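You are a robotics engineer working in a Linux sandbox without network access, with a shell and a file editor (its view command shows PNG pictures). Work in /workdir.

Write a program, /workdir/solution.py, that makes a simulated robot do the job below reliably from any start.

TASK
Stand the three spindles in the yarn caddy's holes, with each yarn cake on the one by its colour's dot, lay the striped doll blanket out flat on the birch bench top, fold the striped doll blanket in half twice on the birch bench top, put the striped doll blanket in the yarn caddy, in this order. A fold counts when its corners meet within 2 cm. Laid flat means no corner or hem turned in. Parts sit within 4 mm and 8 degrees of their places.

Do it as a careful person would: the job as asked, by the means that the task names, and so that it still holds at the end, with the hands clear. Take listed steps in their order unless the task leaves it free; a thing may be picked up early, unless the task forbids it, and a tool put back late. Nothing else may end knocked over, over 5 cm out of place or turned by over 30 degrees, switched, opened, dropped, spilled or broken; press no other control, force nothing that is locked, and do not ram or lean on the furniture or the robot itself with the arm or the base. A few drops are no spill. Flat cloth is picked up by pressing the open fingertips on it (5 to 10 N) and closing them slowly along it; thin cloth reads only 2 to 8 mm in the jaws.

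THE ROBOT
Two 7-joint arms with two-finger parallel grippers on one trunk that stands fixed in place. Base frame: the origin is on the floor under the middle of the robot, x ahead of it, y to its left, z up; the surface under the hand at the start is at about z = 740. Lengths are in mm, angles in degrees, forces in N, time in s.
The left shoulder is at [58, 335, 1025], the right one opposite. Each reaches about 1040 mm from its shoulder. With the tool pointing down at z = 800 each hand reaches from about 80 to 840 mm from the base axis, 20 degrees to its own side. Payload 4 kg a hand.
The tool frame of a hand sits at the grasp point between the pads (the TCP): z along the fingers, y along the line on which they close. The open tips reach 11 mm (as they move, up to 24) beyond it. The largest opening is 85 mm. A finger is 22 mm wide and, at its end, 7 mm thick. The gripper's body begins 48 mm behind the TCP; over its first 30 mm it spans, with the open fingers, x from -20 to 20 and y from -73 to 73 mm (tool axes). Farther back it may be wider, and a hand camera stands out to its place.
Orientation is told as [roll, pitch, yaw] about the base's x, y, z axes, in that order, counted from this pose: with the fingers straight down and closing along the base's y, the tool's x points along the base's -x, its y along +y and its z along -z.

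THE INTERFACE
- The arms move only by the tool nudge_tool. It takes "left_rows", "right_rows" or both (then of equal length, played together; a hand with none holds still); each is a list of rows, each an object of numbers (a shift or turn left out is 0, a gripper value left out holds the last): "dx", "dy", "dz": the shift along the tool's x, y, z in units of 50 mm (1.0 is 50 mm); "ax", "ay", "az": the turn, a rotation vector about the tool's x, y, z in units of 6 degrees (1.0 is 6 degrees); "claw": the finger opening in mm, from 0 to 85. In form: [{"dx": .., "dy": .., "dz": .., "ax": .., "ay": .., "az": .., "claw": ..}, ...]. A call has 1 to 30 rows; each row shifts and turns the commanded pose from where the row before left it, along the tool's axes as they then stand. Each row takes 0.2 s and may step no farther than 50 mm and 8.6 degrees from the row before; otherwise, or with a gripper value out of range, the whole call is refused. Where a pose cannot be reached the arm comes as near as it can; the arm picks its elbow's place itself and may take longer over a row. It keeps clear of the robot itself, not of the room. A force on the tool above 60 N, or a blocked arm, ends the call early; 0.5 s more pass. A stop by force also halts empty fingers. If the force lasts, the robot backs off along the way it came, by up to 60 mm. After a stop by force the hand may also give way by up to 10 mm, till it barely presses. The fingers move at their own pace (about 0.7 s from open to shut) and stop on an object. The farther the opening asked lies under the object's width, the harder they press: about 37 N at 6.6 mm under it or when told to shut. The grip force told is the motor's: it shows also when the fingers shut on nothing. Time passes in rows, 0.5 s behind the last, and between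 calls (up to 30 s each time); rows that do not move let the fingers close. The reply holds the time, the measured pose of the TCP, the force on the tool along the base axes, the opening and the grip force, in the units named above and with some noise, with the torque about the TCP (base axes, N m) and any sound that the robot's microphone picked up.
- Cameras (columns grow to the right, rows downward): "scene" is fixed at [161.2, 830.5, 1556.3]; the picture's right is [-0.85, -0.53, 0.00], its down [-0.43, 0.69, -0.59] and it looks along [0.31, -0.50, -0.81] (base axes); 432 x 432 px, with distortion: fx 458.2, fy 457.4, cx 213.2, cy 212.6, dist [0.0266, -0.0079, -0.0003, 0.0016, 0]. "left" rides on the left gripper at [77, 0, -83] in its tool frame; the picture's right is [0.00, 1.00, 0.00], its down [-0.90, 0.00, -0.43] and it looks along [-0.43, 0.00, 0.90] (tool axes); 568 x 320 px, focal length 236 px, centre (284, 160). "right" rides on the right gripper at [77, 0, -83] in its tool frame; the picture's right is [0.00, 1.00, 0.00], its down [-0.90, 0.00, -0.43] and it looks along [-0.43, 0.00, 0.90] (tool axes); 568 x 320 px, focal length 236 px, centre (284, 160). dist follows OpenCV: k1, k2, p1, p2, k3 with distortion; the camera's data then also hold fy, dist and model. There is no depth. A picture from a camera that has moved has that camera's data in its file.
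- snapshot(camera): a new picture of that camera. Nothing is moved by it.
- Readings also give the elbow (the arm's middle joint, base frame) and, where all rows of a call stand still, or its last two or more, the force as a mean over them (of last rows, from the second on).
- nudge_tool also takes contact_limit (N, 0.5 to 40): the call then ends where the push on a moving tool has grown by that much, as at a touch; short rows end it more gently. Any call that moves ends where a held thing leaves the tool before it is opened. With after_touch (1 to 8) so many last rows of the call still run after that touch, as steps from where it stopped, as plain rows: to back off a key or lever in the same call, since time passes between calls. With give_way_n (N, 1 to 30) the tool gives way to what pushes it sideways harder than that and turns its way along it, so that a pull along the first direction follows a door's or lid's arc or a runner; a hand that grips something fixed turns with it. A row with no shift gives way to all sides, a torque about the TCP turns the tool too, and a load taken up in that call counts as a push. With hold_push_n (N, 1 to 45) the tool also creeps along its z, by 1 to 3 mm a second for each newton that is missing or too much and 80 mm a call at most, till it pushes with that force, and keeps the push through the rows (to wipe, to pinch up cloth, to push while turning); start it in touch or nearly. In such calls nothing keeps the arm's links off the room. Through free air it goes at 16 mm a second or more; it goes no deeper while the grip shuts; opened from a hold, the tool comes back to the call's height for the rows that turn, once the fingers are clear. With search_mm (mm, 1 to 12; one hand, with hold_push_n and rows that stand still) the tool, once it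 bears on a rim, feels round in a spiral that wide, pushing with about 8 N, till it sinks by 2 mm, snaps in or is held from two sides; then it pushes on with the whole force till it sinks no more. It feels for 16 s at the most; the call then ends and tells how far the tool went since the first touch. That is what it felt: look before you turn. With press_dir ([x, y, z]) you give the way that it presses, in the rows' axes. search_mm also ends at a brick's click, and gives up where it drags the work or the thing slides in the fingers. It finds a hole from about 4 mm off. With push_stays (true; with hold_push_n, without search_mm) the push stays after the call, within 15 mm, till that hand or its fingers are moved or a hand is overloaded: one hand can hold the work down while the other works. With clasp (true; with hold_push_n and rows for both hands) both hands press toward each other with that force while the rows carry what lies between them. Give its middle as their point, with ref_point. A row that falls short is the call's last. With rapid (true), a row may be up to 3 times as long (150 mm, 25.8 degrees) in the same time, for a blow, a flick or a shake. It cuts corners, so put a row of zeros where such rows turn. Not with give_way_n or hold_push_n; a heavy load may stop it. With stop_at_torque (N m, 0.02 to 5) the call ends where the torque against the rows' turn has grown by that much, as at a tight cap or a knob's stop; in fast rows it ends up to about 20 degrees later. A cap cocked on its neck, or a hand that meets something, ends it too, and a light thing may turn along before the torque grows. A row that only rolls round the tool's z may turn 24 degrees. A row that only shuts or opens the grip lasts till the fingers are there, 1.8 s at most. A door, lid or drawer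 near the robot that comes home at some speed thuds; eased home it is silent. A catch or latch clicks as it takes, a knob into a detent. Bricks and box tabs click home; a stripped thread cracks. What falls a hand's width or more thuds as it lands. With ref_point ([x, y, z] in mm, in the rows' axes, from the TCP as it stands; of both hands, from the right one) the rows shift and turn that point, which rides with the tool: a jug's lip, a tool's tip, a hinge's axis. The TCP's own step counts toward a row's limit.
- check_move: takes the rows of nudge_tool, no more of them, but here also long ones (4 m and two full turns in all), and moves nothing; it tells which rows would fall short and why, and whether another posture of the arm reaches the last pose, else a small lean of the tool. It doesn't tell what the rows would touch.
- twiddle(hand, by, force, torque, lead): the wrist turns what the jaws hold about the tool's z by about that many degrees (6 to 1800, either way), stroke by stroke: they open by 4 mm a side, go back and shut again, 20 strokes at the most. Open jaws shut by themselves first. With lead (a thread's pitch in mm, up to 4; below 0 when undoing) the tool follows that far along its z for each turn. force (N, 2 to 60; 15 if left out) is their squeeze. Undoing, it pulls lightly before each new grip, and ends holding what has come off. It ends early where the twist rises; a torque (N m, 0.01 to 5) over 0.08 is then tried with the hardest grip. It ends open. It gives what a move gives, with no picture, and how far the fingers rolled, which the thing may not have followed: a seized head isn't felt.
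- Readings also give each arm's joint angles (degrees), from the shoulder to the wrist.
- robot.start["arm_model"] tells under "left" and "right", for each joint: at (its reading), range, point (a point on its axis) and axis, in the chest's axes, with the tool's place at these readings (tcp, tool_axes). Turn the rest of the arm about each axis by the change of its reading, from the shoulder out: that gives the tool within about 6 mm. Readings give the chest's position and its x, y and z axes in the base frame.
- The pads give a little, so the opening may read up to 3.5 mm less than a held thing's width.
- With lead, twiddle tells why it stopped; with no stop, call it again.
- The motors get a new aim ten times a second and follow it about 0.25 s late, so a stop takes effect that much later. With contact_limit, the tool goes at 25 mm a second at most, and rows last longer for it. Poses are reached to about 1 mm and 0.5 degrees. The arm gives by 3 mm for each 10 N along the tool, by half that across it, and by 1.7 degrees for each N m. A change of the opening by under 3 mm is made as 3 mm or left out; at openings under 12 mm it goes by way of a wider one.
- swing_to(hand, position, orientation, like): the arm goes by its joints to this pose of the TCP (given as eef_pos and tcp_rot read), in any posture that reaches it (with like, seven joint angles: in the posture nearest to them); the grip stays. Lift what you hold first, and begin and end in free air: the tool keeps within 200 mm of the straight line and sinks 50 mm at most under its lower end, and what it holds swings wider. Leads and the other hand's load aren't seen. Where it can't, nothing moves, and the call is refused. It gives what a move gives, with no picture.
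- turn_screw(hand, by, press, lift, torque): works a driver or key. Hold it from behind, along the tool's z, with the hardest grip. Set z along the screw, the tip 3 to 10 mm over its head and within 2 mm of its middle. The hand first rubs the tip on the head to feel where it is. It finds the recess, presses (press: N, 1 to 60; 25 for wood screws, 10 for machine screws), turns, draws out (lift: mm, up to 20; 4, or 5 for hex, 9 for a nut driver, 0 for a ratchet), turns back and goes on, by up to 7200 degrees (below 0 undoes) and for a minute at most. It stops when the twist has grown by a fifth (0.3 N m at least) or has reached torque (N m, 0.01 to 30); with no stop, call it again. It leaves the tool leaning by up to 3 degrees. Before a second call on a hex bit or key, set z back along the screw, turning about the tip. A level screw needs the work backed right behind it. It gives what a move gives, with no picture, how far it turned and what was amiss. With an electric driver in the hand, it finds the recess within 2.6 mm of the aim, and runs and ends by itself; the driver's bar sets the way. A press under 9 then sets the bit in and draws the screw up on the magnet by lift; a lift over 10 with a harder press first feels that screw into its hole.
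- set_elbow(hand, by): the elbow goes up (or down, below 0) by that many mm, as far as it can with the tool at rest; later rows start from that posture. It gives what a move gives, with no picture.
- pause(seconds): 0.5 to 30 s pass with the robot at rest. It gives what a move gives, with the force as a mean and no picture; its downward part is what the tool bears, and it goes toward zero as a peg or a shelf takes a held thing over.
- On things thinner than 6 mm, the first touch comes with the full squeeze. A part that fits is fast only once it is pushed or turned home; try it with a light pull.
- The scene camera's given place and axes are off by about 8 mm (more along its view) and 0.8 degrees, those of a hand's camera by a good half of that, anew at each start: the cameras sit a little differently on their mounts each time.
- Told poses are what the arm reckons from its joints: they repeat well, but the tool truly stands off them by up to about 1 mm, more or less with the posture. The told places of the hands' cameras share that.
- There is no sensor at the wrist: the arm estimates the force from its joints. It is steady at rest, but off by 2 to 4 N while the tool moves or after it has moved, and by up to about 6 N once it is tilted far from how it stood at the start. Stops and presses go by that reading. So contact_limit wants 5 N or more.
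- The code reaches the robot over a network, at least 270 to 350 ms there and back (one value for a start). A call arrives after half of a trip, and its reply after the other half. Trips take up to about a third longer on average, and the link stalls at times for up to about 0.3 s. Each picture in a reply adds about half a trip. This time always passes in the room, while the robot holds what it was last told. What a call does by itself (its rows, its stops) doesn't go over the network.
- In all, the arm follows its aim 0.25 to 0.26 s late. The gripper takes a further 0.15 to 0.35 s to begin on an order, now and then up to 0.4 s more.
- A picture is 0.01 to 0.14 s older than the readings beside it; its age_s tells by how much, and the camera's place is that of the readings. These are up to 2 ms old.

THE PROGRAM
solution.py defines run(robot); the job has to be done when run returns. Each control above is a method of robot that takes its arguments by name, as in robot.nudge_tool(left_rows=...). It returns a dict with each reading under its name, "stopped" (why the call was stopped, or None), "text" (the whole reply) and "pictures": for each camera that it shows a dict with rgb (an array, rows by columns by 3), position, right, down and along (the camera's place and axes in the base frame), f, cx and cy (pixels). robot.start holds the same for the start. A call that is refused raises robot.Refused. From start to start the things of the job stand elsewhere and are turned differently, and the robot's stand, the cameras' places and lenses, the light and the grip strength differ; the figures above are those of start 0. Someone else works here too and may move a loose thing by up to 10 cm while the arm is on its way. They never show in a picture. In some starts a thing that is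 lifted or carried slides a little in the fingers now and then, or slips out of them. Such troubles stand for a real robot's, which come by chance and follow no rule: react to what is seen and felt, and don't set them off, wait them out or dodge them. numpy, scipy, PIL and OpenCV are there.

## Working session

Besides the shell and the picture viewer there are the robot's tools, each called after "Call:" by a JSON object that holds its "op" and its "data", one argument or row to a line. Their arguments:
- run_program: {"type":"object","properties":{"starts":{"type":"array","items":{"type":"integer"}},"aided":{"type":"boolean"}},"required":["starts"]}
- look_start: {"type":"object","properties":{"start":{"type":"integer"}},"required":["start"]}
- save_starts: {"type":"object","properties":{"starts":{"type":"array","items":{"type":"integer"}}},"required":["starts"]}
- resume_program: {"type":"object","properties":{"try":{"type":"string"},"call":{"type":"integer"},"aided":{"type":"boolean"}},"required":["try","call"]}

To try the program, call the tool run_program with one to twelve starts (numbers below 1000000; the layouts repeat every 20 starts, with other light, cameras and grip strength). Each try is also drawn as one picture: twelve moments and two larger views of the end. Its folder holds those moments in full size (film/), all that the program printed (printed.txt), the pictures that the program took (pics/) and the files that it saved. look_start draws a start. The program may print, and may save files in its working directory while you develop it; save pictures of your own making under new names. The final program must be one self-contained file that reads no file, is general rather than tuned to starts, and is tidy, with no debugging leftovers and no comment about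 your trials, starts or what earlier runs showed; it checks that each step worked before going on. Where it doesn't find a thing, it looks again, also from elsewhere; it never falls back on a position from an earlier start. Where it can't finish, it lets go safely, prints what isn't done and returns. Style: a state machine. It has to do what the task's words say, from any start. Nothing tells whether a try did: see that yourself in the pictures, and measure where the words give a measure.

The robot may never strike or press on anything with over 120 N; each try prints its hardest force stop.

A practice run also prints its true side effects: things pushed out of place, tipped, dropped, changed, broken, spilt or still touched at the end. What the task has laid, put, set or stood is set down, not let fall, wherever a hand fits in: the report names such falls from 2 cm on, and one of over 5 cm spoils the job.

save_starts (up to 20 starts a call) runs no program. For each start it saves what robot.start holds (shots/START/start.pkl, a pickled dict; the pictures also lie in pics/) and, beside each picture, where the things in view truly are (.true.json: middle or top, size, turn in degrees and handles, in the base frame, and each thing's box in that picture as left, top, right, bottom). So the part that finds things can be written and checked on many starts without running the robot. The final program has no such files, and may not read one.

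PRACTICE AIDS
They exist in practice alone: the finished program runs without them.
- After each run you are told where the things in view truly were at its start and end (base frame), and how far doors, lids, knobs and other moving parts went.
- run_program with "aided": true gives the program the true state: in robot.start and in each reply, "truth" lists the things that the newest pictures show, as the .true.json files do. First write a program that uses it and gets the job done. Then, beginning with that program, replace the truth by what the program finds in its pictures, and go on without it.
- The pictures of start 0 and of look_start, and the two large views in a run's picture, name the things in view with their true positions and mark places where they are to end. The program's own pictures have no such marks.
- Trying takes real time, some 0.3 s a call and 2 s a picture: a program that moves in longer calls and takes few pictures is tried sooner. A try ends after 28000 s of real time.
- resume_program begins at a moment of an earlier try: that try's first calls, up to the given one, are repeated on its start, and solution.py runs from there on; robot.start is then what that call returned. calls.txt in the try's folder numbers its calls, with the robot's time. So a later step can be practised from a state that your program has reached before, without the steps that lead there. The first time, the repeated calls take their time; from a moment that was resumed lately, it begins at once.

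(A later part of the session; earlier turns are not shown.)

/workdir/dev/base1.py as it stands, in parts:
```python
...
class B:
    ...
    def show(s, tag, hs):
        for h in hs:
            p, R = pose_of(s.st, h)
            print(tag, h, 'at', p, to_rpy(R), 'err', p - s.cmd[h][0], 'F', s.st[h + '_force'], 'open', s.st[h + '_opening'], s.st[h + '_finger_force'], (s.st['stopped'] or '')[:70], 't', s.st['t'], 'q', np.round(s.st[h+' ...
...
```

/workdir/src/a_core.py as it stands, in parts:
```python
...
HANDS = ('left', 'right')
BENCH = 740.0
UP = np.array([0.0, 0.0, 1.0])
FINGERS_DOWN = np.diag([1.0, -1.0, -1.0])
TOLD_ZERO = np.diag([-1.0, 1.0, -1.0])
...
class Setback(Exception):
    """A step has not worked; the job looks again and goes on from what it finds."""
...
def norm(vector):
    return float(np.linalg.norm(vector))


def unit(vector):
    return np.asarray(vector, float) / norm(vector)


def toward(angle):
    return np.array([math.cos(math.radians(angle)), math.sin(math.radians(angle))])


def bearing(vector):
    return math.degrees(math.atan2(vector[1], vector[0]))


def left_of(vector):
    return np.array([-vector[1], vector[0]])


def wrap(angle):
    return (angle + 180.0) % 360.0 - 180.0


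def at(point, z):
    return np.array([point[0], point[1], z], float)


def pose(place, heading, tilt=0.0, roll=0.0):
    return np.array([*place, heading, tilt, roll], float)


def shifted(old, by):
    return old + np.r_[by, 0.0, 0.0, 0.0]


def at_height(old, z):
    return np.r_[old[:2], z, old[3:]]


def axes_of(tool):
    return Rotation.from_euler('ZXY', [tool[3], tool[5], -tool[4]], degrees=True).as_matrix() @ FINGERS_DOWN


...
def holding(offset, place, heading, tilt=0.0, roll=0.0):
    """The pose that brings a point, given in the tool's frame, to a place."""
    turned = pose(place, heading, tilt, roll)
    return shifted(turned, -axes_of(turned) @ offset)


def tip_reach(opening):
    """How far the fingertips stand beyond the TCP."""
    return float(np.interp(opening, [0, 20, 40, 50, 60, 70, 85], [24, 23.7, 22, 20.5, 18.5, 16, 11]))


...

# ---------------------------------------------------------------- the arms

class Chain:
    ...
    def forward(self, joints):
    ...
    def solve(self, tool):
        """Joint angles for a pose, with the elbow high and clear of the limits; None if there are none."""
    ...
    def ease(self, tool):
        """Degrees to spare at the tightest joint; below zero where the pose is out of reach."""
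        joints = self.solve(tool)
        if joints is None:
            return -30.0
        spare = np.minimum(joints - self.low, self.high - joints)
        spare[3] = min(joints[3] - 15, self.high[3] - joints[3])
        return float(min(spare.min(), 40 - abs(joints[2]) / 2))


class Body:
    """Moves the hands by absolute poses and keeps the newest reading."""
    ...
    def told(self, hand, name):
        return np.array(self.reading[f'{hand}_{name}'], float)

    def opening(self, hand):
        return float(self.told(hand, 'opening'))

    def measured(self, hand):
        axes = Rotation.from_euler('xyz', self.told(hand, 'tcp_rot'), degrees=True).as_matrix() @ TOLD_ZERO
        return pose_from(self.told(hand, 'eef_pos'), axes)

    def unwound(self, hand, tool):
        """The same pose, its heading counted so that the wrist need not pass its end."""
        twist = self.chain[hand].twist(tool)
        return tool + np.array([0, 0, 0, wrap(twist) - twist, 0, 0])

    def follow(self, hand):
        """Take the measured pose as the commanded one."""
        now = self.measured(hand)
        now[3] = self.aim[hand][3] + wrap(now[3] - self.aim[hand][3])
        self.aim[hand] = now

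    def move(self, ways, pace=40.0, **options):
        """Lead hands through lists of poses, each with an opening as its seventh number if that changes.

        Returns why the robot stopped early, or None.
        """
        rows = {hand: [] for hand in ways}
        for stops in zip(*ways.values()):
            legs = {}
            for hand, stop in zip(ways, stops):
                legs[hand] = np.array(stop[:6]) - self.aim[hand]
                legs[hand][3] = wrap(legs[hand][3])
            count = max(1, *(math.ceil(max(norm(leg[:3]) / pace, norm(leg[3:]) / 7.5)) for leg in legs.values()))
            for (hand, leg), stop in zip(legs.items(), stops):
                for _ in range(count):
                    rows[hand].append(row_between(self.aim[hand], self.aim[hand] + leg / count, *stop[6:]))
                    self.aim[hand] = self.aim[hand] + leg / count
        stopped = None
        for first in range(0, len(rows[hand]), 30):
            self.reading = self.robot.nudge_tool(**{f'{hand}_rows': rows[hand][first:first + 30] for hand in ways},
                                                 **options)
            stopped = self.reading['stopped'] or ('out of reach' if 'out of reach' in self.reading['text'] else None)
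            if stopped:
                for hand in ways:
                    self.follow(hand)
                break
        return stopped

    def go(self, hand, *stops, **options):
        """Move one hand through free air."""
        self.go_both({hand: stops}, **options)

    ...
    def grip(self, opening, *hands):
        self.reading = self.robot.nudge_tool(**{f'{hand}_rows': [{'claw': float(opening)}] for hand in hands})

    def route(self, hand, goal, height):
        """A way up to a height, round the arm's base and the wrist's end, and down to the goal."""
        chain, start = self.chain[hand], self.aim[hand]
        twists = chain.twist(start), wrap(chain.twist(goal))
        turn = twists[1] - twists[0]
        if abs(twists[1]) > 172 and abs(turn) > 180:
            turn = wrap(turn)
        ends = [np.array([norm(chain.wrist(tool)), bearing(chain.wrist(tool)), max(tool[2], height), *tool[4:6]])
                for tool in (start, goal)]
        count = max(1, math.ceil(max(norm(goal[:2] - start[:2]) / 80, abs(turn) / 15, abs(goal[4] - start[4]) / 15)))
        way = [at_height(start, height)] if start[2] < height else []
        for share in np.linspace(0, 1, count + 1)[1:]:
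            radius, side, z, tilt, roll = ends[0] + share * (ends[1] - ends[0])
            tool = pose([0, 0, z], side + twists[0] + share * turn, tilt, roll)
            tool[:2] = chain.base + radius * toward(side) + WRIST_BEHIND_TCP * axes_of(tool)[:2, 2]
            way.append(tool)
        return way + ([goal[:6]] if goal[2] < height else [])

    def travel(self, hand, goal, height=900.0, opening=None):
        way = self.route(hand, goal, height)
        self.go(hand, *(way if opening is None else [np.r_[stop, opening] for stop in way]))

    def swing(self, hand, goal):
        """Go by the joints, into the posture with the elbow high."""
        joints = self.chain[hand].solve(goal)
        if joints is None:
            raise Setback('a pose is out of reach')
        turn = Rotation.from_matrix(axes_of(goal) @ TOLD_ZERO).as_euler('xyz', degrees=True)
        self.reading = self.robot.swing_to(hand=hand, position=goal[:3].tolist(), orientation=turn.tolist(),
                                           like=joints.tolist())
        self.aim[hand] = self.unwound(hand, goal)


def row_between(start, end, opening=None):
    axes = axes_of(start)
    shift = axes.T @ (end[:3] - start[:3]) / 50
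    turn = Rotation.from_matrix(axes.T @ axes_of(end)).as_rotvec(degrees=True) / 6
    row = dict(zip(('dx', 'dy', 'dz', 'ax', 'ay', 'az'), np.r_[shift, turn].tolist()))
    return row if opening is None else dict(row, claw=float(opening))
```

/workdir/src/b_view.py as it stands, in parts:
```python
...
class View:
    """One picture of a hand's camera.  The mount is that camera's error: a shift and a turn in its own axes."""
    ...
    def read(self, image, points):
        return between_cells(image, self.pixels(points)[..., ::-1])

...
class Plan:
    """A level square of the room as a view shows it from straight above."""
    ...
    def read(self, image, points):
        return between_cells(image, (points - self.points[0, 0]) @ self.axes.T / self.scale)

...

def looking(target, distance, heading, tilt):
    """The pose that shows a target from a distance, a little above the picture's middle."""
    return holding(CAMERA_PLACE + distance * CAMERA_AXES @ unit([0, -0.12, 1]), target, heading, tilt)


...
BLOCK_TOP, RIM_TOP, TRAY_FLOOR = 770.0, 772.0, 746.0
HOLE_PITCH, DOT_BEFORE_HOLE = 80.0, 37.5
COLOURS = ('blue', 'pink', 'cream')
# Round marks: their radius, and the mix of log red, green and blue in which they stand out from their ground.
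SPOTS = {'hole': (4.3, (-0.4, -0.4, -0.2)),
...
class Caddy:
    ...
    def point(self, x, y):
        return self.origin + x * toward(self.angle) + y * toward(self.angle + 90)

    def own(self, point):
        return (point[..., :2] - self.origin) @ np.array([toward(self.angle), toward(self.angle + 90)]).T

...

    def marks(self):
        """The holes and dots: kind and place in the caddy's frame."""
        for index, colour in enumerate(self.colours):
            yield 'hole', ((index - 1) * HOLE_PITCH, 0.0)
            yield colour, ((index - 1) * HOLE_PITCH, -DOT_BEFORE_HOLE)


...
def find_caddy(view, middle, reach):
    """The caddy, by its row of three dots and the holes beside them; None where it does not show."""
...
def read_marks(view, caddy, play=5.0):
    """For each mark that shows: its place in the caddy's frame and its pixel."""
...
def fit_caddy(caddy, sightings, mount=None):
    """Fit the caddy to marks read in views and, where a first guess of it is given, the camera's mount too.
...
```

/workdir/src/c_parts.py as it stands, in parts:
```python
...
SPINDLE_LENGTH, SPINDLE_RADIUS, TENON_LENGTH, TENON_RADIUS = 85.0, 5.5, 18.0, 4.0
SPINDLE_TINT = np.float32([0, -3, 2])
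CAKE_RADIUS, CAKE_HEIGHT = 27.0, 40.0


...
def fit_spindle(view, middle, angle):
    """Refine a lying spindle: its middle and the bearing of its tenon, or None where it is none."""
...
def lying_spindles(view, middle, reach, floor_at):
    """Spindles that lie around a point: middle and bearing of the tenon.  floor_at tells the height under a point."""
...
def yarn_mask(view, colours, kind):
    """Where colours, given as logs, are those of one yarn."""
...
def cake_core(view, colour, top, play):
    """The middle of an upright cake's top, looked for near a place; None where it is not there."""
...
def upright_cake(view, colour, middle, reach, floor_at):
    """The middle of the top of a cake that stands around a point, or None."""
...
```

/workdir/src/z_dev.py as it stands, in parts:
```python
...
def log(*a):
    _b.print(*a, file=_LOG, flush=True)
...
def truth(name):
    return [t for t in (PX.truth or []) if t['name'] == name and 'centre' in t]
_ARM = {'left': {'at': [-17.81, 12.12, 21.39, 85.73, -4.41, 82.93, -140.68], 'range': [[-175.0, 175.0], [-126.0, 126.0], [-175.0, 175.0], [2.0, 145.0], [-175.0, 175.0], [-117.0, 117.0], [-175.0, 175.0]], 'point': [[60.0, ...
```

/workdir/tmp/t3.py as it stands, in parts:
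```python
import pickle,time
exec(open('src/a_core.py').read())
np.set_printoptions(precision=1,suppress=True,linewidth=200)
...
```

View /workdir/tmp/m.png

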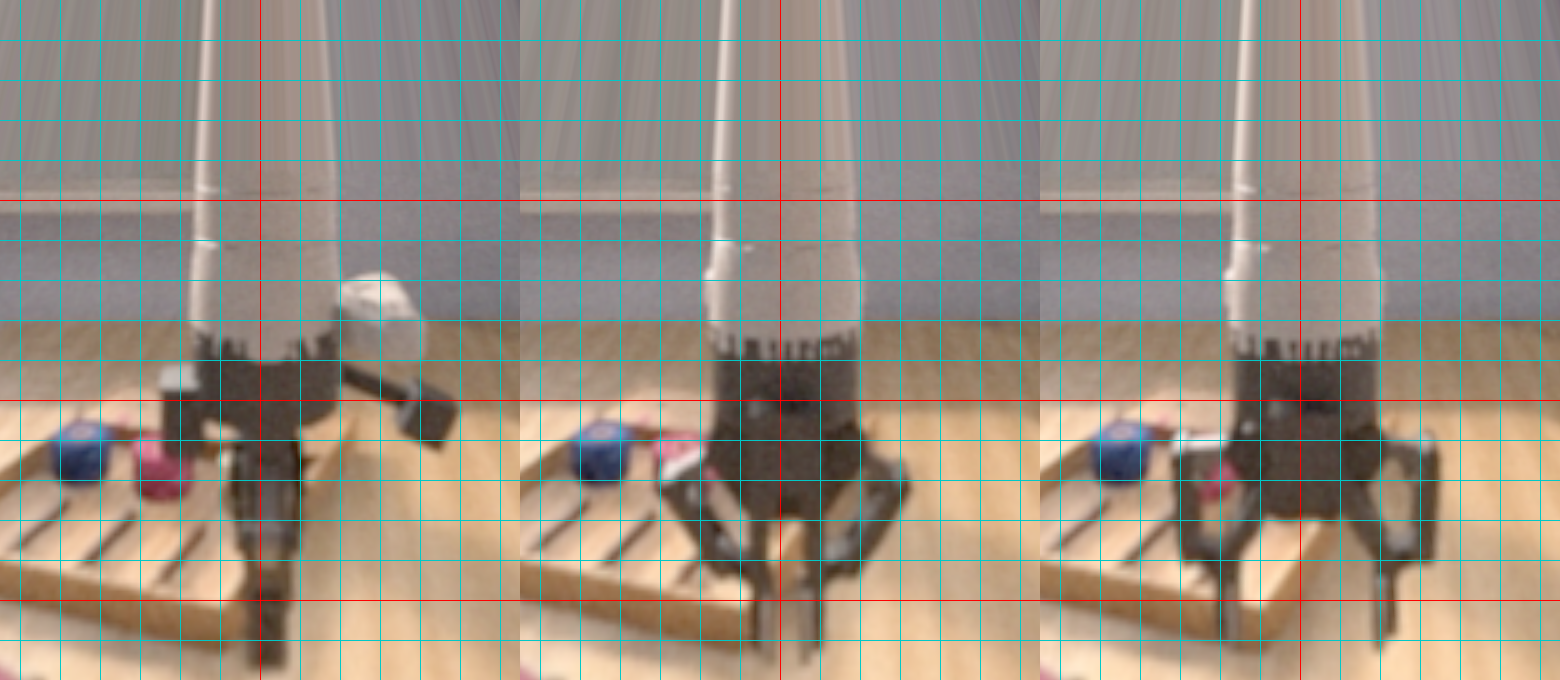

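```bash
cd /workdir; python3 - <<'E'
s=open('src/a_core.py').read()
s=s.replace('''        spare[3] = min(joints[3] - 15, self.high[3] - joints[3])
''','''        spare[3] = min(spare[3], joints[3] - 15)
        spare[5] = min(spare[5], joints[5] - 5)
''')
s=s.replace('''# ---------------------------------------------------------------- the arms
''','''def hand_clearance(tool, opening, points):
    """The least distance from the hand, taken as a set of boxes, to some points; below zero where it covers one."""
    inner, tip = opening / 2, tip_reach(opening)
    boxes = np.array([(-11, 11, inner, inner + 9, tip - 38, tip),          # pads
                      (-17, 17, inner, inner + 34, tip - 65, tip - 38),    # knuckles
                      (-20, 20, 0, 68, -85, -42),                          # links
                      (-53, 40, 0, 30, -125, -75),                         # palm
                      (40, 98, 0, 18, -115, -74),                          # camera
                      (-42, 82, 0, 46, -170, -115),
                      (-46, 46, 0, 46, -330, -170)], float)                # wrist
    local = (points - tool[:3]) @ axes_of(tool)
    local[:, 1] = abs(local[:, 1])
    outside = np.maximum(boxes[:, None, 0::2] - local, local - boxes[:, None, 1::2])
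    return float((np.linalg.norm(np.maximum(outside, 0), axis=-1) + np.minimum(outside.max(-1), 0)).min())


# ---------------------------------------------------------------- the arms
''')
a=s.index('    def travel(self'); b=s.index('def row_between')
s=s[:a]+'''    def travel(self, hand, goal, height=900.0, opening=None):
        """Cross the bench at a height; where the arm gets stuck on the way, it goes by its joints instead."""
        way = self.route(hand, goal, height)
        stopped = self.move({hand: way if opening is None else [np.r_[stop, opening] for stop in way]})
        if stopped == SHORT:
            self.move({hand: [at_height(self.aim[hand], max(self.aim[hand][2], height + 60))]})
            self.swing(hand, at_height(goal, max(goal[2], height + 60)))
            self.go(hand, goal)
        elif stopped:
            raise Setback(f'a move ended early: {stopped}')

    def swing(self, hand, goal):
        joints = self.chain[hand].solve(goal)
        if joints is None:
            raise Setback('a pose is out of reach')
        turn = Rotation.from_matrix(axes_of(goal) @ TOLD_ZERO).as_euler('xyz', degrees=True)
        try:
            self.reading = self.robot.swing_to(hand=hand, position=goal[:3].tolist(), orientation=turn.tolist(),
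                                               like=joints.tolist())
        except self.robot.Refused as refusal:
            raise Setback(f'the arm finds no way: {refusal}')
        self.aim[hand] = self.unwound(hand, self.measured(hand) if self.reading['stopped'] else goal)

    def raise_elbow(self, hand):
        """Bring an elbow that has drifted aside back up."""
        joints = self.chain[hand].solve(self.aim[hand])
        if joints is not None:
            rise = self.chain[hand].forward(joints)[2][3, 2] - self.told(hand, 'elbow')[2]
            if rise > 40:
                self.reading = self.robot.set_elbow(hand=hand, by=float(rise - 10))

    def route_ease(self, hand, start, goal, height):
        return min(self.chain[hand].ease(tool) for tool in self.route(hand, goal, height, start)[::-2])

    def settle(self, hand, goal):
        """Take out what the arm has missed of a pose."""
        self.follow(hand)
        self.go(hand, goal)


'''+s[b:]
s=s.replace('''    def route(self, hand, goal, height):''','''    def route(self, hand, goal, height, start=None):''').replace("chain, start = self.chain[hand], self.aim[hand]","chain, start = self.chain[hand], self.aim[hand] if start is None else start")
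s=s.replace("('out of reach' if 'out of reach' in self.reading['text'] else None)","(SHORT if SHORT in self.reading['text'] else None)").replace("BENCH = 740.0\n","BENCH = 740.0\nSHORT = 'out of reach'\n")
open('src/a_core.py','w').write(s)

s=open('src/b_view.py').read()
s=s.replace('''def looking(target''','''class Eyes:
    """Takes pictures with the hands' cameras and knows how those sit."""

    def __init__(self, body):
        self.body = body
        self.mount = {hand: np.zeros(6) for hand in HANDS}
        self.offset = np.zeros(3)

    def look(self, hand):
        picture = dict(self.body.robot.snapshot(camera=hand)['pictures'][hand])
        picture['position'] = np.array(picture['position']) - self.offset
        return View(picture, self.body.measured(hand), self.body.opening(hand), self.mount[hand])

    def viewpoints(self, hand, target, distance, twist=None):
        """Poses in reach that show a target from above, those nearest to a twist of the wrist first."""
        chain = self.body.chain[hand]
        twist = chain.twist(self.body.aim[hand]) if twist is None else twist
        choices = sorted(itertools.product(range(-150, 151, 15), (25, 15, 5, -5, 35, 45)),
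                         key=lambda choice: abs(choice[0] - twist) + 4 * abs(choice[1] - 25))
        for turn, tilt in choices:
            tool = looking(target, distance, bearing(target[:2] - chain.base) + turn, tilt)
            if abs(wrap(chain.twist(tool))) < 160 and chain.ease(tool) > 14:
                yield tool

    def look_at(self, hand, target, distance, twist=None):
        tool = next(self.viewpoints(hand, target, distance, twist), None)
        if tool is None:
            raise Setback('a place cannot be looked at')
        self.body.travel(hand, tool, opening=85)
        return self.look(hand)

    def align(self, views):
        """Take out the shift between the told places of camera and tool, from views at several headings."""
        rows = np.vstack([np.c_[axes_of(view.tool), np.eye(3)[:, :2]] for view in views])
        apart = np.concatenate([view.told_place - view.tool[:3] for view in views])
        shift = at(np.linalg.lstsq(rows, apart, rcond=None)[0][3:], 0)
        self.offset += shift
        for view in views:
            view.told_place -= shift


def looking(target''')
s=s.replace('''    def marks(self):''','''    def floor_at(self, point):
        x, y = self.own(point)
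        if abs(x) > CADDY_HALF_WIDTH or not TRAY_END - WALL < y < BLOCK_END:
            return BENCH
        return BLOCK_TOP if y > TRAY_START else TRAY_FLOOR

    def solid(self):
        """Points on the top of the walls and of the block."""
        x, y = np.meshgrid(np.linspace(-CADDY_HALF_WIDTH, CADDY_HALF_WIDTH, 33), np.linspace(TRAY_END - WALL, BLOCK_END, 42))
        keep = (abs(x) > CADDY_HALF_WIDTH - WALL - 1) | (y < TRAY_END + 1) | (y > TRAY_START - 3)
        return np.c_[self.point(x[keep, None], y[keep, None]), np.full(keep.sum(), RIM_TOP)]

    def marks(self):''')
s=s.replace("HOLE_PITCH, DOT_BEFORE_HOLE = 80.0, 37.5\n","HOLE_PITCH, DOT_BEFORE_HOLE = 80.0, 37.5\nCADDY_HALF_WIDTH, WALL, BLOCK_END, TRAY_START, TRAY_END = 128.0, 8.0, 47.0, -49.0, -275.0\n")
s=s.replace("keep = (abs(x) > CADDY_HALF_WIDTH - WALL - 1) | (y < TRAY_END + 1) | (y > TRAY_START - 3)\n        return np.c_[self.point(x[keep, None], y[keep, None]), np.full(keep.sum(), RIM_TOP)]","keep = (abs(x) > CADDY_HALF_WIDTH - WALL - 1) | (y < TRAY_END + 1) | (y > TRAY_START - 3)\n        return np.c_[self.point(x[keep][:, None], y[keep][:, None]), np.full(keep.sum(), RIM_TOP)]")
open('src/b_view.py','w').write(s)

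s=open('src/c_parts.py').read()
s+='''def spindle_stands(view, hole):
    """Whether a dark upright shaft shows over a hole."""
    side = at(left_of(unit(hole - view.place[:2])), 0)
    shaft = np.array([at(hole, z) for z in np.arange(BLOCK_TOP + 8, SPINDLE_TOP - 8, 4)])
    green = view.log[..., 1]
    inside = np.min([view.read(green, shaft + offset * side) for offset in (-3.5, 3.5)], axis=0)
    outside = np.max([view.read(green, shaft + offset * side) for offset in (-9, 9)], axis=0)
    log('   stands?', np.round(outside - inside, 1))  #DBG
    return np.mean(outside - inside > 0.2) > 0.7


def cake_sits(view, hole, colour):
    """Whether a cake of this colour shows round the spindle in a hole."""
    plan = Plan(view, hole, BLOCK_TOP + CAKE_HEIGHT, 24)
    ring = (abs(np.linalg.norm(plan.points - hole, axis=-1) - 17) < 4) & plan.seen
    log('   sits?', colour, ring.sum(), yarn_mask(view, plan.log[ring], colour).mean())  #DBG
    return ring.sum() > 300 and yarn_mask(view, plan.log[ring], colour).mean() > 0.7


def column(middle, radius, low, high):
    """Points on an upright cylinder."""
    count = max(4, round(radius * 0.8))
    return np.array([at(middle[:2] + radius * toward(360 * step / count), z)
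                     for step in range(count) for z in np.arange(high, low, -8.0)])


def rod(middle, angle):
    """Points on a lying spindle."""
    return np.array([middle + at(along * toward(angle) + across * toward(angle + 90), 2)
                     for along in np.linspace(-42, 42, 12) for across in (-5, 5)])


'''
s=s.replace("CAKE_RADIUS, CAKE_HEIGHT = 27.0, 40.0\n","SPINDLE_TOP = BLOCK_TOP + SPINDLE_LENGTH - TENON_LENGTH\nCAKE_RADIUS, CAKE_HEIGHT = 27.0, 40.0\n")
open('src/c_parts.py','w').write(s)
E
cat > src/d_caddy.py <<'E'
# ---------------------------------------------------------------- setting up the caddy

SURVEYS = ((450, 500), (450, 250), (600, 700), (300, 700), (650, 400))
HAND = 'left'
SPINDLE_TILT, SPINDLE_OPENING = 10.0, 34.0
CAKE_OPENING = 74.0


class CaddyWork:
    """The states that stand the spindles in their holes and put the cakes on them."""

    def __init__(self, body, eyes):
        self.body, self.eyes = body, eyes
        self.caddy = None
        self.spindle_in = [False] * 3
        self.cake_on = [False] * 3
        self.spindles, self.cakes = [], {}
        self.held = None

    def find(self):
        """Find the caddy and, on its marks, how the camera sits."""
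        for middle in SURVEYS:
            view = self.eyes.look_at(HAND, at(middle, BLOCK_TOP), 430)
            caddy = find_caddy(view, middle, 380)
            if caddy:
                break
        else:
            raise Setback('the caddy does not show')
        sightings = []
        for twist, distance in ((135, 200), (70, 250), (-70, 200), (-135, 250)):
            view = self.eyes.look_at(HAND, at(caddy.point(0, -18), BLOCK_TOP), distance, twist)
            seen = find_caddy(view, caddy.origin, 160)
            if seen:
                sightings.append((view, read_marks(view, seen)))
        if sum(len(marks) >= 4 for _, marks in sightings) < 3:
            raise Setback("the caddy's marks do not show well")
        self.eyes.align([view for view, _ in sightings])
        self.caddy, mount, miss = fit_caddy(caddy, sightings, np.zeros(6))
        log('caddy', self.caddy.origin, round(self.caddy.angle, 1), 'mount', mount, 'miss %.2f' % miss, 'offset', self.eyes.offset)  #DBG
        if miss > 0.6:
            raise Setback('the views of the caddy disagree')
        self.eyes.mount[HAND] = mount
        return self.inspect

    def track(self, view):
        """Follow the caddy, should it have been moved.  Returns whether its marks show."""
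        marks = read_marks(view, self.caddy)
        if len(marks) < 2:
            return False
        caddy, _, miss = fit_caddy(self.caddy, [(view, marks)])
        moved = max(norm(caddy.hole(index) - self.caddy.hole(index)) for index in range(3))
        log('   track', len(marks), 'moved %.1f miss %.2f' % (moved, miss))  #DBG
        if miss < 1.5 and moved > 2.5:
            self.caddy = caddy
        return miss < 1.5

    def inspect(self):
        """Look over the caddy and choose what comes next."""
        if all(self.cake_on):
            return None
        view = self.eyes.look_at(HAND, at(self.caddy.point(0, -125), TRAY_FLOOR), 390)
        if not self.track(view):
            return self.find
        middle = self.caddy.point(0, -150)
        self.spindles = lying_spindles(view, middle, 260, self.caddy.floor_at)
        self.cakes = {}
        for colour, done in zip(self.caddy.colours, self.cake_on):
            top = None if done else upright_cake(view, colour, middle, 260, self.caddy.floor_at)
            if top is not None:
                self.cakes[colour] = top
        log('inspect', self.spindles, self.cakes)  #DBG
        return self.pick_cake if all(self.spindle_in) else self.pick_spindle

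    def obstacles(self, without=None):
        """Points on the caddy and on the things in and around it, but for the thing at one place."""
        things = [(top, column(top, CAKE_RADIUS, top[2] - CAKE_HEIGHT, top[2])) for top in self.cakes.values()]
        things += [(middle, rod(middle, angle)) for middle, angle in self.spindles]
        for index in range(3):
            hole = self.caddy.hole(index)
            if self.spindle_in[index]:
                things.append((hole, column(hole, SPINDLE_RADIUS, BLOCK_TOP, SPINDLE_TOP)))
            if self.cake_on[index]:
                things.append((hole, column(hole, CAKE_RADIUS, BLOCK_TOP, BLOCK_TOP + CAKE_HEIGHT)))
        return np.vstack([self.caddy.solid()]
                         + [points for place, points in things if without is None or norm(place[:2] - without[:2]) > 6])

    # ---- spindles

    @staticmethod
    def spindle_grasp(middle, angle):
        """The pose that takes a lying spindle near its head, and the place of its tenon's end in the tool's frame."""
        axis = at(toward(angle), 0)
        lowest = np.array([11.0, 0.0, tip_reach(2 * SPINDLE_RADIUS)])
        tool = holding(lowest, middle - 34 * axis - (SPINDLE_RADIUS - 0.6) * UP, angle + 180, -SPINDLE_TILT)
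        return tool, (middle + SPINDLE_LENGTH / 2 * axis - tool[:3]) @ axes_of(tool)

    def plan_spindle(self):
        """The spindle, hole and heading that leave the arm and the hand the most room."""
        chain, choices = self.body.chain[HAND], []
        for middle, angle in self.spindles:
            grasp, end = self.spindle_grasp(middle, angle)
            room = hand_clearance(grasp, SPINDLE_OPENING, self.obstacles(middle))
            if room > 1 and chain.ease(grasp) > 1:
                choices.append((min(room, 8) + chain.ease(grasp) / 4, middle, angle, grasp, end))
        if not choices:
            raise Setback('no spindle can be taken')
        _, middle, angle, grasp, end = max(choices, key=lambda choice: choice[0])
        grasp = self.body.unwound(HAND, grasp)
        empty = [index for index in range(3) if not self.spindle_in[index]]
        plans, points = [], self.obstacles(middle)
        for index, heading in itertools.product(empty, range(0, 360, 10)):
            hole = self.caddy.hole(index)
            seat = holding(end, at(hole, BLOCK_TOP - TENON_LENGTH), heading, 90 - SPINDLE_TILT)
            room = hand_clearance(seat, SPINDLE_OPENING, points)
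            ease = chain.ease(seat) if room > 3 else -30
            if ease > 3:
                behind = sum((self.caddy.hole(other) - hole) @ toward(heading) < -20 for other in empty)
                turn = abs(wrap(chain.twist(seat)) - chain.twist(grasp))
                plans.append((min(ease, 18) + min(room, 12) + 4 * behind - turn / 30, index, heading, seat))
        for _, index, heading, seat in sorted(plans, key=lambda plan: -plan[0]):
            if self.body.route_ease(HAND, at_height(grasp, 900), at_height(seat, 900), 900) > 1:
                log('plan spindle', middle, 'hole', index, 'heading', heading, 'score', _, 'ease', chain.ease(grasp), chain.ease(seat), 'room', hand_clearance(seat, SPINDLE_OPENING, points))  #DBG
                return middle, angle, index, heading
        raise Setback('no hole can be reached with a spindle')

    def pick_spindle(self):
        body = self.body
        middle, angle, index, heading = self.plan_spindle()
        grasp, _ = self.spindle_grasp(middle, angle)
        body.travel(HAND, shifted(grasp, at(35 * toward(angle), 80)), opening=85)
        body.raise_elbow(HAND)
        fit = fit_spindle(self.eyes.look(HAND), middle, angle)
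        if fit is None or abs(wrap(fit[1] - angle)) > 10:
            raise Setback('the spindle is not where it was seen')
        grasp, end = self.spindle_grasp(*fit)
        body.go(HAND, np.r_[shifted(grasp, 45 * UP), SPINDLE_OPENING])
        body.go(HAND, shifted(grasp, 6 * UP), contact_limit=12)
        body.settle(HAND, grasp)
        body.grip(0, HAND)
        log('TRUTH', truth('caddy spindle'))  #DBG
        self.held = index, heading, end
        body.go(HAND, shifted(grasp, 50 * UP))
        if abs(body.opening(HAND) - 10) > 3:
            raise Setback('the fingers hold no spindle')
        self.eyes.look(HAND)  #DBG
        return self.stand_spindle

    def stand_spindle(self):
        body = self.body
        index, heading, end = self.held

        def over_hole(height):
            return holding(end, at(self.caddy.hole(index), BLOCK_TOP + height), heading, 90 - SPINDLE_TILT)

        body.travel(HAND, shifted(over_hole(70), at(-60 * toward(heading), 0)), 905)
        body.raise_elbow(HAND)
        self.track(self.eyes.look(HAND))
        body.go(HAND, over_hole(70), over_hole(5))
        body.settle(HAND, over_hole(3))
        self.eyes.look(HAND)  #DBG
        self.seat(over_hole(-TENON_LENGTH))
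        self.eyes.look(HAND)  #DBG
        body.grip(SPINDLE_OPENING, HAND)
        body.go(HAND, over_hole(20), np.r_[shifted(over_hole(50), at(-70 * toward(heading), 0)), 85])
        self.spindle_in[index] = spindle_stands(self.eyes.look(HAND), self.caddy.hole(index))
        log('TRUTH', self.spindle_in, self.caddy.hole(index), truth('caddy spindle'))  #DBG
        return self.inspect

    def seat(self, goal):
        """Lower what is held until it is home; where it meets a rim, feel round for the way in."""
        body = self.body
        body.move({HAND: [goal]}, pace=1.5, contact_limit=8)
        if body.measured(HAND)[2] > goal[2] + 3:
            down = (-UP @ axes_of(goal)).tolist()
            body.reading = body.robot.nudge_tool(**{f'{HAND}_rows': [{}] * 5}, hold_push_n=10, search_mm=5, press_dir=down)
            body.follow(HAND)
            log(body.reading['text'][-500:])  #DBG
        log('   seat', body.measured(HAND) - goal)  #DBG

    # ---- cakes

    def plan_cake(self):
        """The cake, the way to take it and the heading to set it down with that leave the most room."""
        chain, plans = self.body.chain[HAND], []
        index = next((index for index, colour in enumerate(self.caddy.colours) if colour in self.cakes), None)
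        if index is None:
            raise Setback('no cake shows')
        top, hole = self.cakes[self.caddy.colours[index]], self.caddy.hole(index)
        twist = chain.twist(self.body.aim[HAND])

        def options(place, tilt, without):
            points = self.obstacles(without)
            for heading in range(0, 360, 15):
                tool = pose(place - 5 * UP, heading, tilt)
                room = hand_clearance(tool, CAKE_OPENING, points)
                ease = min(chain.ease(tool), chain.ease(at_height(tool, 910))) if room > 2 else -30
                if ease > 3:
                    yield min(ease, 16) + 2 * min(room, 8), wrap(chain.twist(tool)), heading

        for tilt in (0, -12, 12, -24):
            for take, put in itertools.product(options(top, tilt, top), options(at(hole, BLOCK_TOP + CAKE_HEIGHT), tilt, hole)):
                turns = abs(take[1] - twist) / 40 + abs(put[1] - take[1]) / 15
                plans.append((take[0] + put[0] - turns - abs(tilt) / 2, tilt, take[2], put[2]))
            if plans and max(plans)[0] > 54:
                break
        if not plans:
            raise Setback('the cake cannot be taken')
        log('plan cake', index, max(plans))  #DBG
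        return index, *max(plans)[1:]

    def pick_cake(self):
        body = self.body
        index, tilt, heading, put_heading = self.plan_cake()
        colour = self.caddy.colours[index]
        body.travel(HAND, pose(self.cakes[colour] + at(-35 * toward(heading), 75), heading, tilt), opening=85)
        body.raise_elbow(HAND)
        top = cake_core(self.eyes.look(HAND), colour, self.cakes[colour], 8)
        if top is None:
            raise Setback('the cake is not where it was seen')
        grasp = pose(top - 5 * UP, heading, tilt)
        body.go(HAND, np.r_[shifted(grasp, 40 * UP), CAKE_OPENING])
        body.go(HAND, shifted(grasp, 3 * UP), contact_limit=12)
        body.settle(HAND, grasp)
        body.grip(40, HAND)
        self.held = index, put_heading, tilt, 5 * UP @ axes_of(grasp)
        log('  core', cake_core(self.eyes.look(HAND), colour, top, 8), top)  #DBG
        body.go(HAND, shifted(grasp, 50 * UP))
        if abs(body.opening(HAND) - 52) > 6:
            raise Setback('the fingers hold no cake')
        del self.cakes[colour]
        return self.thread_cake

    def thread_cake(self):
        body = self.body
        index, heading, tilt, top = self.held

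        def over_hole(bottom):
            return holding(top, at(self.caddy.hole(index), bottom + CAKE_HEIGHT), heading, tilt)

        body.travel(HAND, over_hole(SPINDLE_TOP + 15), SPINDLE_TOP + 15 + CAKE_HEIGHT)
        body.raise_elbow(HAND)
        body.settle(HAND, over_hole(SPINDLE_TOP + 3))
        view = self.eyes.look(HAND)
        log('  core', cake_core(view, self.caddy.colours[index], at(self.caddy.hole(index), SPINDLE_TOP + 3 + CAKE_HEIGHT), 8), self.caddy.hole(index))  #DBG
        self.seat(over_hole(BLOCK_TOP))
        body.grip(CAKE_OPENING, HAND)
        body.go(HAND, over_hole(SPINDLE_TOP), np.r_[shifted(over_hole(SPINDLE_TOP + 20), at(-40 * toward(heading), 0)), 85])
        self.cake_on[index] = cake_sits(self.eyes.look(HAND), self.caddy.hole(index), self.caddy.colours[index])
        log('TRUTH', self.cake_on, self.caddy.hole(index), truth('yarn cake'))  #DBG
        return self.inspect


E
cat > dev/r1.py <<'E'
def run(robot):
    body = Body(robot); eyes = Eyes(body); work = CaddyWork(body, eyes)
    body.travel('right', pose([330, -330, 1080], 40), 1000)
    state = work.find; fails = 0
    while state and fails < 3:
        log('STATE', state.__name__)
        try: state = state()
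        except Setback as e:
            log('SETBACK', e); fails += 1
            body.move({'left': [at_height(body.aim['left'], max(900, body.aim['left'][2]))]})
            state = work.inspect if work.caddy else work.find
E
sed -i "s/    return \[t for t in (PX.truth or \[\]) if t\['name'\] == name and 'centre' in t\]/    return [t if 'blanket' in name else (t['centre'], t['yaw'], t['tilt']) for t in (PX.truth or []) if t['name'] == name and 'centre' in t]/" src/z_dev.py
cat > dev/mk.sh <<'E'
cat src/[a-w]_*.py dev/$1 src/z_dev.py > solution.py; python3 -m py_compile solution.py
E
sh dev/mk.sh r1.py
```

```text
(no output)
```

Call:
{"op": "run_program", "data": {
  "starts": [17,3],
  "aided": true
}}

```text
start 17: the program ran to its end; ended at 261 s after 129 calls; force stops 0; side effects: none; picture: runs/021_start17/film.png
truly, at the start (base frame, mm): caddy spindle middle [385.0, 475.0, 752.0], turned -21.0 degrees; yarn cake middle [474.0, 542.0, 766.0], turned 159.0 degrees; caddy spindle middle [441.0, 454.0, 752.0], turned -21.0 degrees; yarn cake middle [548.0, 514.0, 766.0], turned 159.0 degrees; caddy spindle middle [497.0, 433.0, 752.0], turned -21.0 degrees; yarn cake middle [399.0, 570.0, 766.0], turned 159.0 degrees; striped doll blanket middle [397.0, 171.0, 765.0], its own corners [[412.0, 152.0, 743.0], [412.0, 260.0, 743.0], [352.0, 236.0, 758.0], [327.0, 44.0, 743.0]], 26% lying open; birch bench top top [585.0, 455.0, 740.0], turned -90.0 degrees; yarn caddy top [456.0, 496.0, 746.0], turned -21.0 degrees; yarn caddy middle [472.0, 537.0, 756.0], turned -21.0 degrees; orange jumper middle [613.0, -137.0, 769.0], its own corners (two of the hem, then the upper outer ends) [[719.0, -144.0, 744.0], [515.0, -207.0, 743.0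], [559.0, -148.0, 743.0], [610.0, -86.0, 743.0]], the middle of its top edge [644.0, -191.0, 741.0], 17% lying open
truly, at the end (base frame, mm): caddy spindle middle [439.0, 675.0, 793.0], turned -129.0 degrees; yarn cake middle [439.0, 674.0, 790.0], turned 174.0 degrees; caddy spindle middle [513.0, 648.0, 793.0], turned -133.0 degrees; yarn cake middle [513.0, 648.0, 790.0], turned 174.0 degrees; caddy spindle middle [588.0, 620.0, 793.0], turned -121.0 degrees; yarn cake middle [588.0, 621.0, 790.0], turned 159.0 degrees; striped doll blanket middle [397.0, 171.0, 765.0], its own corners [[412.0, 152.0, 743.0], [412.0, 260.0, 743.0], [352.0, 236.0, 758.0], [327.0, 44.0, 743.0]], 26% lying open; birch bench top top [585.0, 455.0, 740.0], turned -90.0 degrees; yarn caddy top [456.0, 496.0, 746.0], turned -21.0 degrees; yarn caddy middle [472.0, 537.0, 756.0], turned -21.0 degrees; low basket middle [618.0, -345.0, 770.0], turned -87.0 degrees

start 3: the program ran to its end; ended at 123 s after 64 calls; force stops 0; side effects: none; picture: runs/021_start3/film.png
truly, at the start (base frame, mm): caddy spindle middle [554.0, 400.0, 752.0], turned 108.0 degrees; yarn cake middle [446.0, 428.0, 766.0], turned -72.0 degrees; caddy spindle middle [535.0, 457.0, 752.0], turned 108.0 degrees; yarn cake middle [422.0, 505.0, 766.0], turned -72.0 degrees; caddy spindle middle [517.0, 514.0, 752.0], turned 108.0 degrees; yarn cake middle [471.0, 352.0, 766.0], turned -72.0 degrees; striped doll blanket middle [397.0, 20.0, 765.0], its own corners [[412.0, 1.0, 743.0], [412.0, 110.0, 743.0], [352.0, 86.0, 758.0], [327.0, -106.0, 743.0]], 26% lying open; birch bench top top [585.0, 305.0, 740.0], turned -90.0 degrees; yarn caddy top [493.0, 444.0, 746.0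], turned 108.0 degrees; yarn caddy middle [451.0, 430.0, 756.0], turned 108.0 degrees
truly, at the end (base frame, mm): caddy spindle middle [364.0, 317.0, 793.0], turned 179.0 degrees; yarn cake middle [446.0, 428.0, 766.0], turned -72.0 degrees; caddy spindle middle [535.0, 457.0, 752.0], turned 108.0 degrees; yarn cake middle [422.0, 505.0, 766.0], turned -72.0 degrees; caddy spindle middle [314.0, 469.0, 793.0], turned 41.0 degrees; yarn cake middle [471.0, 352.0, 766.0], turned -72.0 degrees; striped doll blanket middle [397.0, 20.0, 765.0], its own corners [[412.0, 1.0, 743.0], [412.0, 110.0, 743.0], [352.0, 86.0, 758.0], [327.0, -106.0, 743.0]], 26% lying open; birch bench top top [585.0, 305.0, 740.0], turned -90.0 degrees; yarn caddy top [493.0, 444.0, 746.0], turned 108.0 degrees; yarn caddy middle [451.0, 430.0, 756.0], turned 108.0 degrees; orange jumper middle [613.0, -287.0, 769.0], its own corners (two of the hem, then the upper outer ends) [[719.0, -294.0, 744.0], [515.0, -358.0, 743.0], [559.0, -298.0, 743.0], [610.0, -236.0, 743.0]], the middle of its top edge [644.0, -342.0, 741.0], 17% lying open
```

```bash
cd /workdir; cat > dev/lg.sh <<'E'
#!/bin/bash
# usage: lg.sh rundir [grep -v pattern]
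sed -e 's/\.0\b//g' -e 's/  */ /g' -e 's/\[ /[/g' -e 's/ \]/]/g' -e 's/array//g' -e 's/np.float64//g' -e 's/\(\.[0-9][0-9]\)[0-9]*/\1/g' $1/log.txt | grep -v "${2:-snap\|spindle?\|cake?}" | cut -c1-${W:-200}
E
chmod +x dev/lg.sh; dev/lg.sh runs/021_start17 | head -70
```

```text
 #1 nudge r [330.2 -330.7 1079.4 40. -0. 0.1] F [0.4 0.7 -0.5] o 85.3 0 q [32 -7 28 106 3 80 36] t6/5 
STATE find
 #2 nudge l [502. 435.9 1089.5 128.7 25.2 -0.1] F [0.8 -0.2 0.2] o 85.3 0 q [5 30 10 64 16 101 -123] t8/8 
 #4 nudge l [557.7 625.7 860.8 169.7 25.2 -0.2] F [0.5 1.7 0.] o 85.3 0 q [-19 64 16 40 1 97 -141] t12/16 
 #6 nudge l [523.1 576.6 910.8 109.5 25.1 0.1] F [-0.1 0.1 -0.9] o 85.3 0 q [-9 37 8 85 23 62 -106] t16/25 
 #8 nudge l [458.3 672.7 862. -40.5 24.8 0.] F [0.5 -1.6 -1.3] o 85.3 0 q [-87 59 -64 86 31 57 65] t23/43 
 #10 nudge l [496.5 698. 910.6 -85.4 25.2 -0.1] F [0.5 0.6 -1.] o 85.3 0 q [-67 69 -69 45 37 100 109] t25/51 
caddy [513.7 647.9] -20 mount [1.9 2.1 7.2 -0.2 0.3 0.1] miss 0.11 offset [-0.1 0.9 0.]
STATE inspect
 #12 nudge l [476. 607.4 1026.4 -93.8 24.7 -0.1] F [-0.6 -0.2 -0.7] o 85.3 0 q [-67 57 -75 54 31 105 104] t28/57 
 track 6 moved 0.9 miss 0.11
inspect [(([442.2, 454.2, 751.5]), 249.71), (([385.7, 474.2, 751.5]), 250.19), (([498.2, 433.7, 751.5]), 249.76)] {'pink': ([474., 542., 786.]), 'cream': ([549.4, 515. , 786.]), 'blue': ([399. , 569.5
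STATE pick_spindle
plan spindle [498.2 433.7 751.5] hole 2 heading 330 score 31.65 ease 39.35 17.69 room 10.63
 #14 nudge l [495.9 426.2 851.8 69.8 -10.1 -0.1] F [0.1 0.4 -0.2] o 85.3 0 q [-37 39 -29 96 12 55 -65] t37/82 
 #16 nudge l [506.5 459.2 816.9 70.1 -9.9 -0.1] F [0. -0.8 -1.] o 34.3 0 q [-38 45 -28 93 14 53 -63] t40/88 
 #17 nudge l [506.4 458.5 777.7 70.1 -10. 0.] F [0.6 0.2 -1.2] o 34.3 0 q [-37 48 -26 95 16 48 -63] t42/94 
 #18 nudge l [507.2 458.8 772.2 70.1 -9.9 0.] F [0.3 -0.1 -0.6] o 34.3 0 q [-37 49 -26 95 16 47 -63] t43/97 
 #19 nudge l [507.2 458.8 772.3 70.1 -9.9 -0.1] F [0.4 -0.2 -0.7] o 11.7 25 q [-37 49 -26 95 16 47 -63] t44/102 
TRUTH [([385, 475, 752], -21, 90), ([441, 454, 752], -21, 90), ([497, 433, 752], -20, 90)]
 #20 nudge l [506.1 458.8 822.5 70.2 -9.9 -0.1] F [0.1 -0.8 -1.7] o 11.7 24 q [-38 44 -27 93 13 53 -62] t46/106 
STATE stand_spindle
 #22 nudge l [519.7 660.4 909.2 -29.9 80.2 0.2] F [-0.5 -1.4 -2.] o 11.7 25 q [-103 107 -99 89 38 50 70] t53/130 
 #23 set_e l [519.8 660.5 909.4 -30. 80.1 0.2] F [-0.2 -3.7 -2.] o 11.7 24 q [-80 62 -20 90 -67 72 146] t58/147 
 #25 nudge l [571.5 631.5 845.7 -30. 80.1 0.2] F [-0.8 -1.9 -1.7] o 11.7 25 q [-74 70 -20 88 -71 66 152] t61/159 
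 #26 nudge l [570.4 631.1 843.1 -30. 80.1 0.2] F [-0.9 -2.5 -0.7] o 11.7 24 q [-74 70 -20 88 -71 66 153] t62/162 
 #28 nudge l [570.3 631. 841.1 -30.3 80.4 -0.] F [-1.5 -3.7 -0.8] o 11.7 25 q [-74 71 -20 88 -71 67 153] t64/173 stopped in row 7 (left hand): the force on the tool changed by as much as was asked; th
 #29 nudge l [570.7 630.4 822.4 -30.2 80.8 -0.2] F [-0.5 -1.7 0.2] o 11.7 24 q [-74 74 -20 86 -71 67 154] t68/191 stopped in row 5 (left hand): it sank and bears again, or is held from two sides; the 
1, 0]
right_opening: 85.3
right_finger_force: 0.1
right_joint angles: [32, -7, 28.3, 106, 3.4, 80.2, 35.8]
right_elbow: [22.9, -361, 1442.9]
left joints allow a turn about the tool's z of: [110, -330]
the left tool went since the first touch: [0, -0.6, -18.7]
chest position: [0.1, -0, 1024.7]
chest axes: [[1, 0, 0], [0, 1, 0], [0, 0, 1]]
stopped in row 5 (left hand): it sank and bears again, or is held from two sides; the commanded pose is now the measured one
 seat [-0.4 -0.3 0.6 -360.2 0.8 -0.2]
 #31 nudge l [570.7 630.3 822.3 -30.3 80.8 -0.2] F [-0.4 -1.5 -0.8] o 34.3 0 q [-74 74 -20 86 -71 67 154] t70/199 
 #32 nudge l [510.8 665.8 890.3 -30.3 79.9 -0.2] F [-0.7 -2.4 -2.8] o 84.8 0 q [-80 64 -19 88 -66 73 147] t72/204 
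 stands? [1.2 1.2 1.2 1.3 1.2 1.3 1.3 1.3 1.3 1.4 1. 1. 1.1]
TRUTH [False, False, np.True_] [588.8 620.5] [([385, 475, 752], -21, 90), ([441, 454, 752], -21, 90), ([589, 620, 793], -121, 0)]
STATE inspect
 #34 nudge l [456.8 607. 1025.3 -79.1 24.8 -0.1] F [1. -0.5 -0.7] o 84.8 0 q [-52 36 -9 66 -15 93 124] t77/216 
 track 5 moved 0.7 miss 0.10
inspect [(([442.3, 454. , 751.5]), 249.90), (([385.9, 474.3, 751.5]), 250.09)] {'pink': ([474.1, 541.9, 786.]), 'cream': ([549.6, 514.6, 786.]), 'blue': ([399.1, 569.5, 786.])}
STATE pick_spindle
plan spindle [442.3 454. 751.5] hole 1 heading 320 score 27.54 ease 36.42 24.33 room 10.63
 #36 nudge l [438.9 447. 850.6 69.6 -10. 0.3] F [0. 0.5 -0.3] o 84.8 0 q [-4 33 27 106 -25 55 -25] t86/239 
 #38 nudge l [450. 479.9 816.3 69.5 -10. 0.4] F [0.5 0.8 -0.7] o 34.3 0 q [-9 39 25 103 -27 53 -20] t88/244 
 #39 nudge l [450. 480. 778.1 69.5 -10. 0.4] F [0.7 0.2 -0.2] o 34.3 0 q [-11 43 23 105 -30 48 -17] t91/251 
 #40 nudge l [450. 479.7 771.5 69.6 -10. -0.3] F [0.2 0.6 -0.3] o 34.3 0 q [-12 43 22 105 -31 46 -16] t92/254 
 #41 nudge l [450.1 479.8 772. 69.6 -10. -0.3] F [0.1 0.3 0.2] o 11.7 24 q [-12 43 22 105 -31 46 -16] t94/261 
TRUTH [([385, 475, 752], -21, 90), ([440, 454, 752], -21, 89), ([589, 620, 793], -121, 0)]
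 #42 nudge l [450.1 479.7 822.1 69.6 -10. -0.3] F [0.2 0. -0.1] o 11.7 25 q [-9 38 26 104 -28 53 -19] t95/267 
STATE stand_spindle
 #44 nudge l [452.7 699.8 909.4 -39.9 80.1 0.2] F [-1. -2.5 -2.1] o 11.7 25 q [-96 76 -47 73 -29 75 123] t102/291 
 #45 set_e l [453.1 699.4 909.3 -39.9 80.1 0.2] F [-0.5 -1.9 -0.8] o 11.7 24 q [-85 68 -20 74 -51 87 137] t104/296 
 #47 nudge l [498.2 661.7 844.9 -39.9 80.1 0.2] F [-0.7 -2.2 -0.6] o 11.7 25 q [-80 73 -22 76 -53 78 143] t107/305 
 #48 nudge l [497.3 660.6 842.6 -39.8 80.1 0.1] F [0.3 -2.7 -0.9] o 11.7 25 q [-80 74 -22 77 -53 78 143] t108/308 
 #50 nudge l [497.4 660.6 821.1 -39.9 80.1 0.2] F [-1.1 -1.9 -1.4] o 11.7 24 q [-80 76 -21 75 -53 78 144] t112/320 
 seat [-0.6 -0.5 -0.7 -359.9 0.1 0.2]
 #52 nudge l [497.4 660.5 821.2 -39.9 80.1 0.2] F [-1.2 -2. -1.7] o 34.3 0 q [-80 76 -21 75 -53 78 144] t114/327 
 #53 nudge l [444. 705.5 889.6 -40.1 80. 0.1] F [-1.9 -1.6 -2.] o 85.3 0 q [-85 70 -20 72 -50 88 138] t116/332 
 stands? [1.2 1.2 1.2 1.1 1.1 1.2 1.2 1.2 1.3 1.2 1.1 1.1 1.1]
TRUTH [False, np.True_, np.True_] [513.7 647.9] [([385, 475, 752], -21, 90), ([513, 648, 793], -133, 0), ([589, 620, 793], -121, 0)]
STATE inspect
 #55 nudge l [476.2 607.5 1025. -94.3 25.1 0.1] F [0. -0.1 -1.2] o 85.3 0 q [-51 42 -16 55 -8 101 131] t121/340 
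 track 4 moved 1 miss 0.05
```

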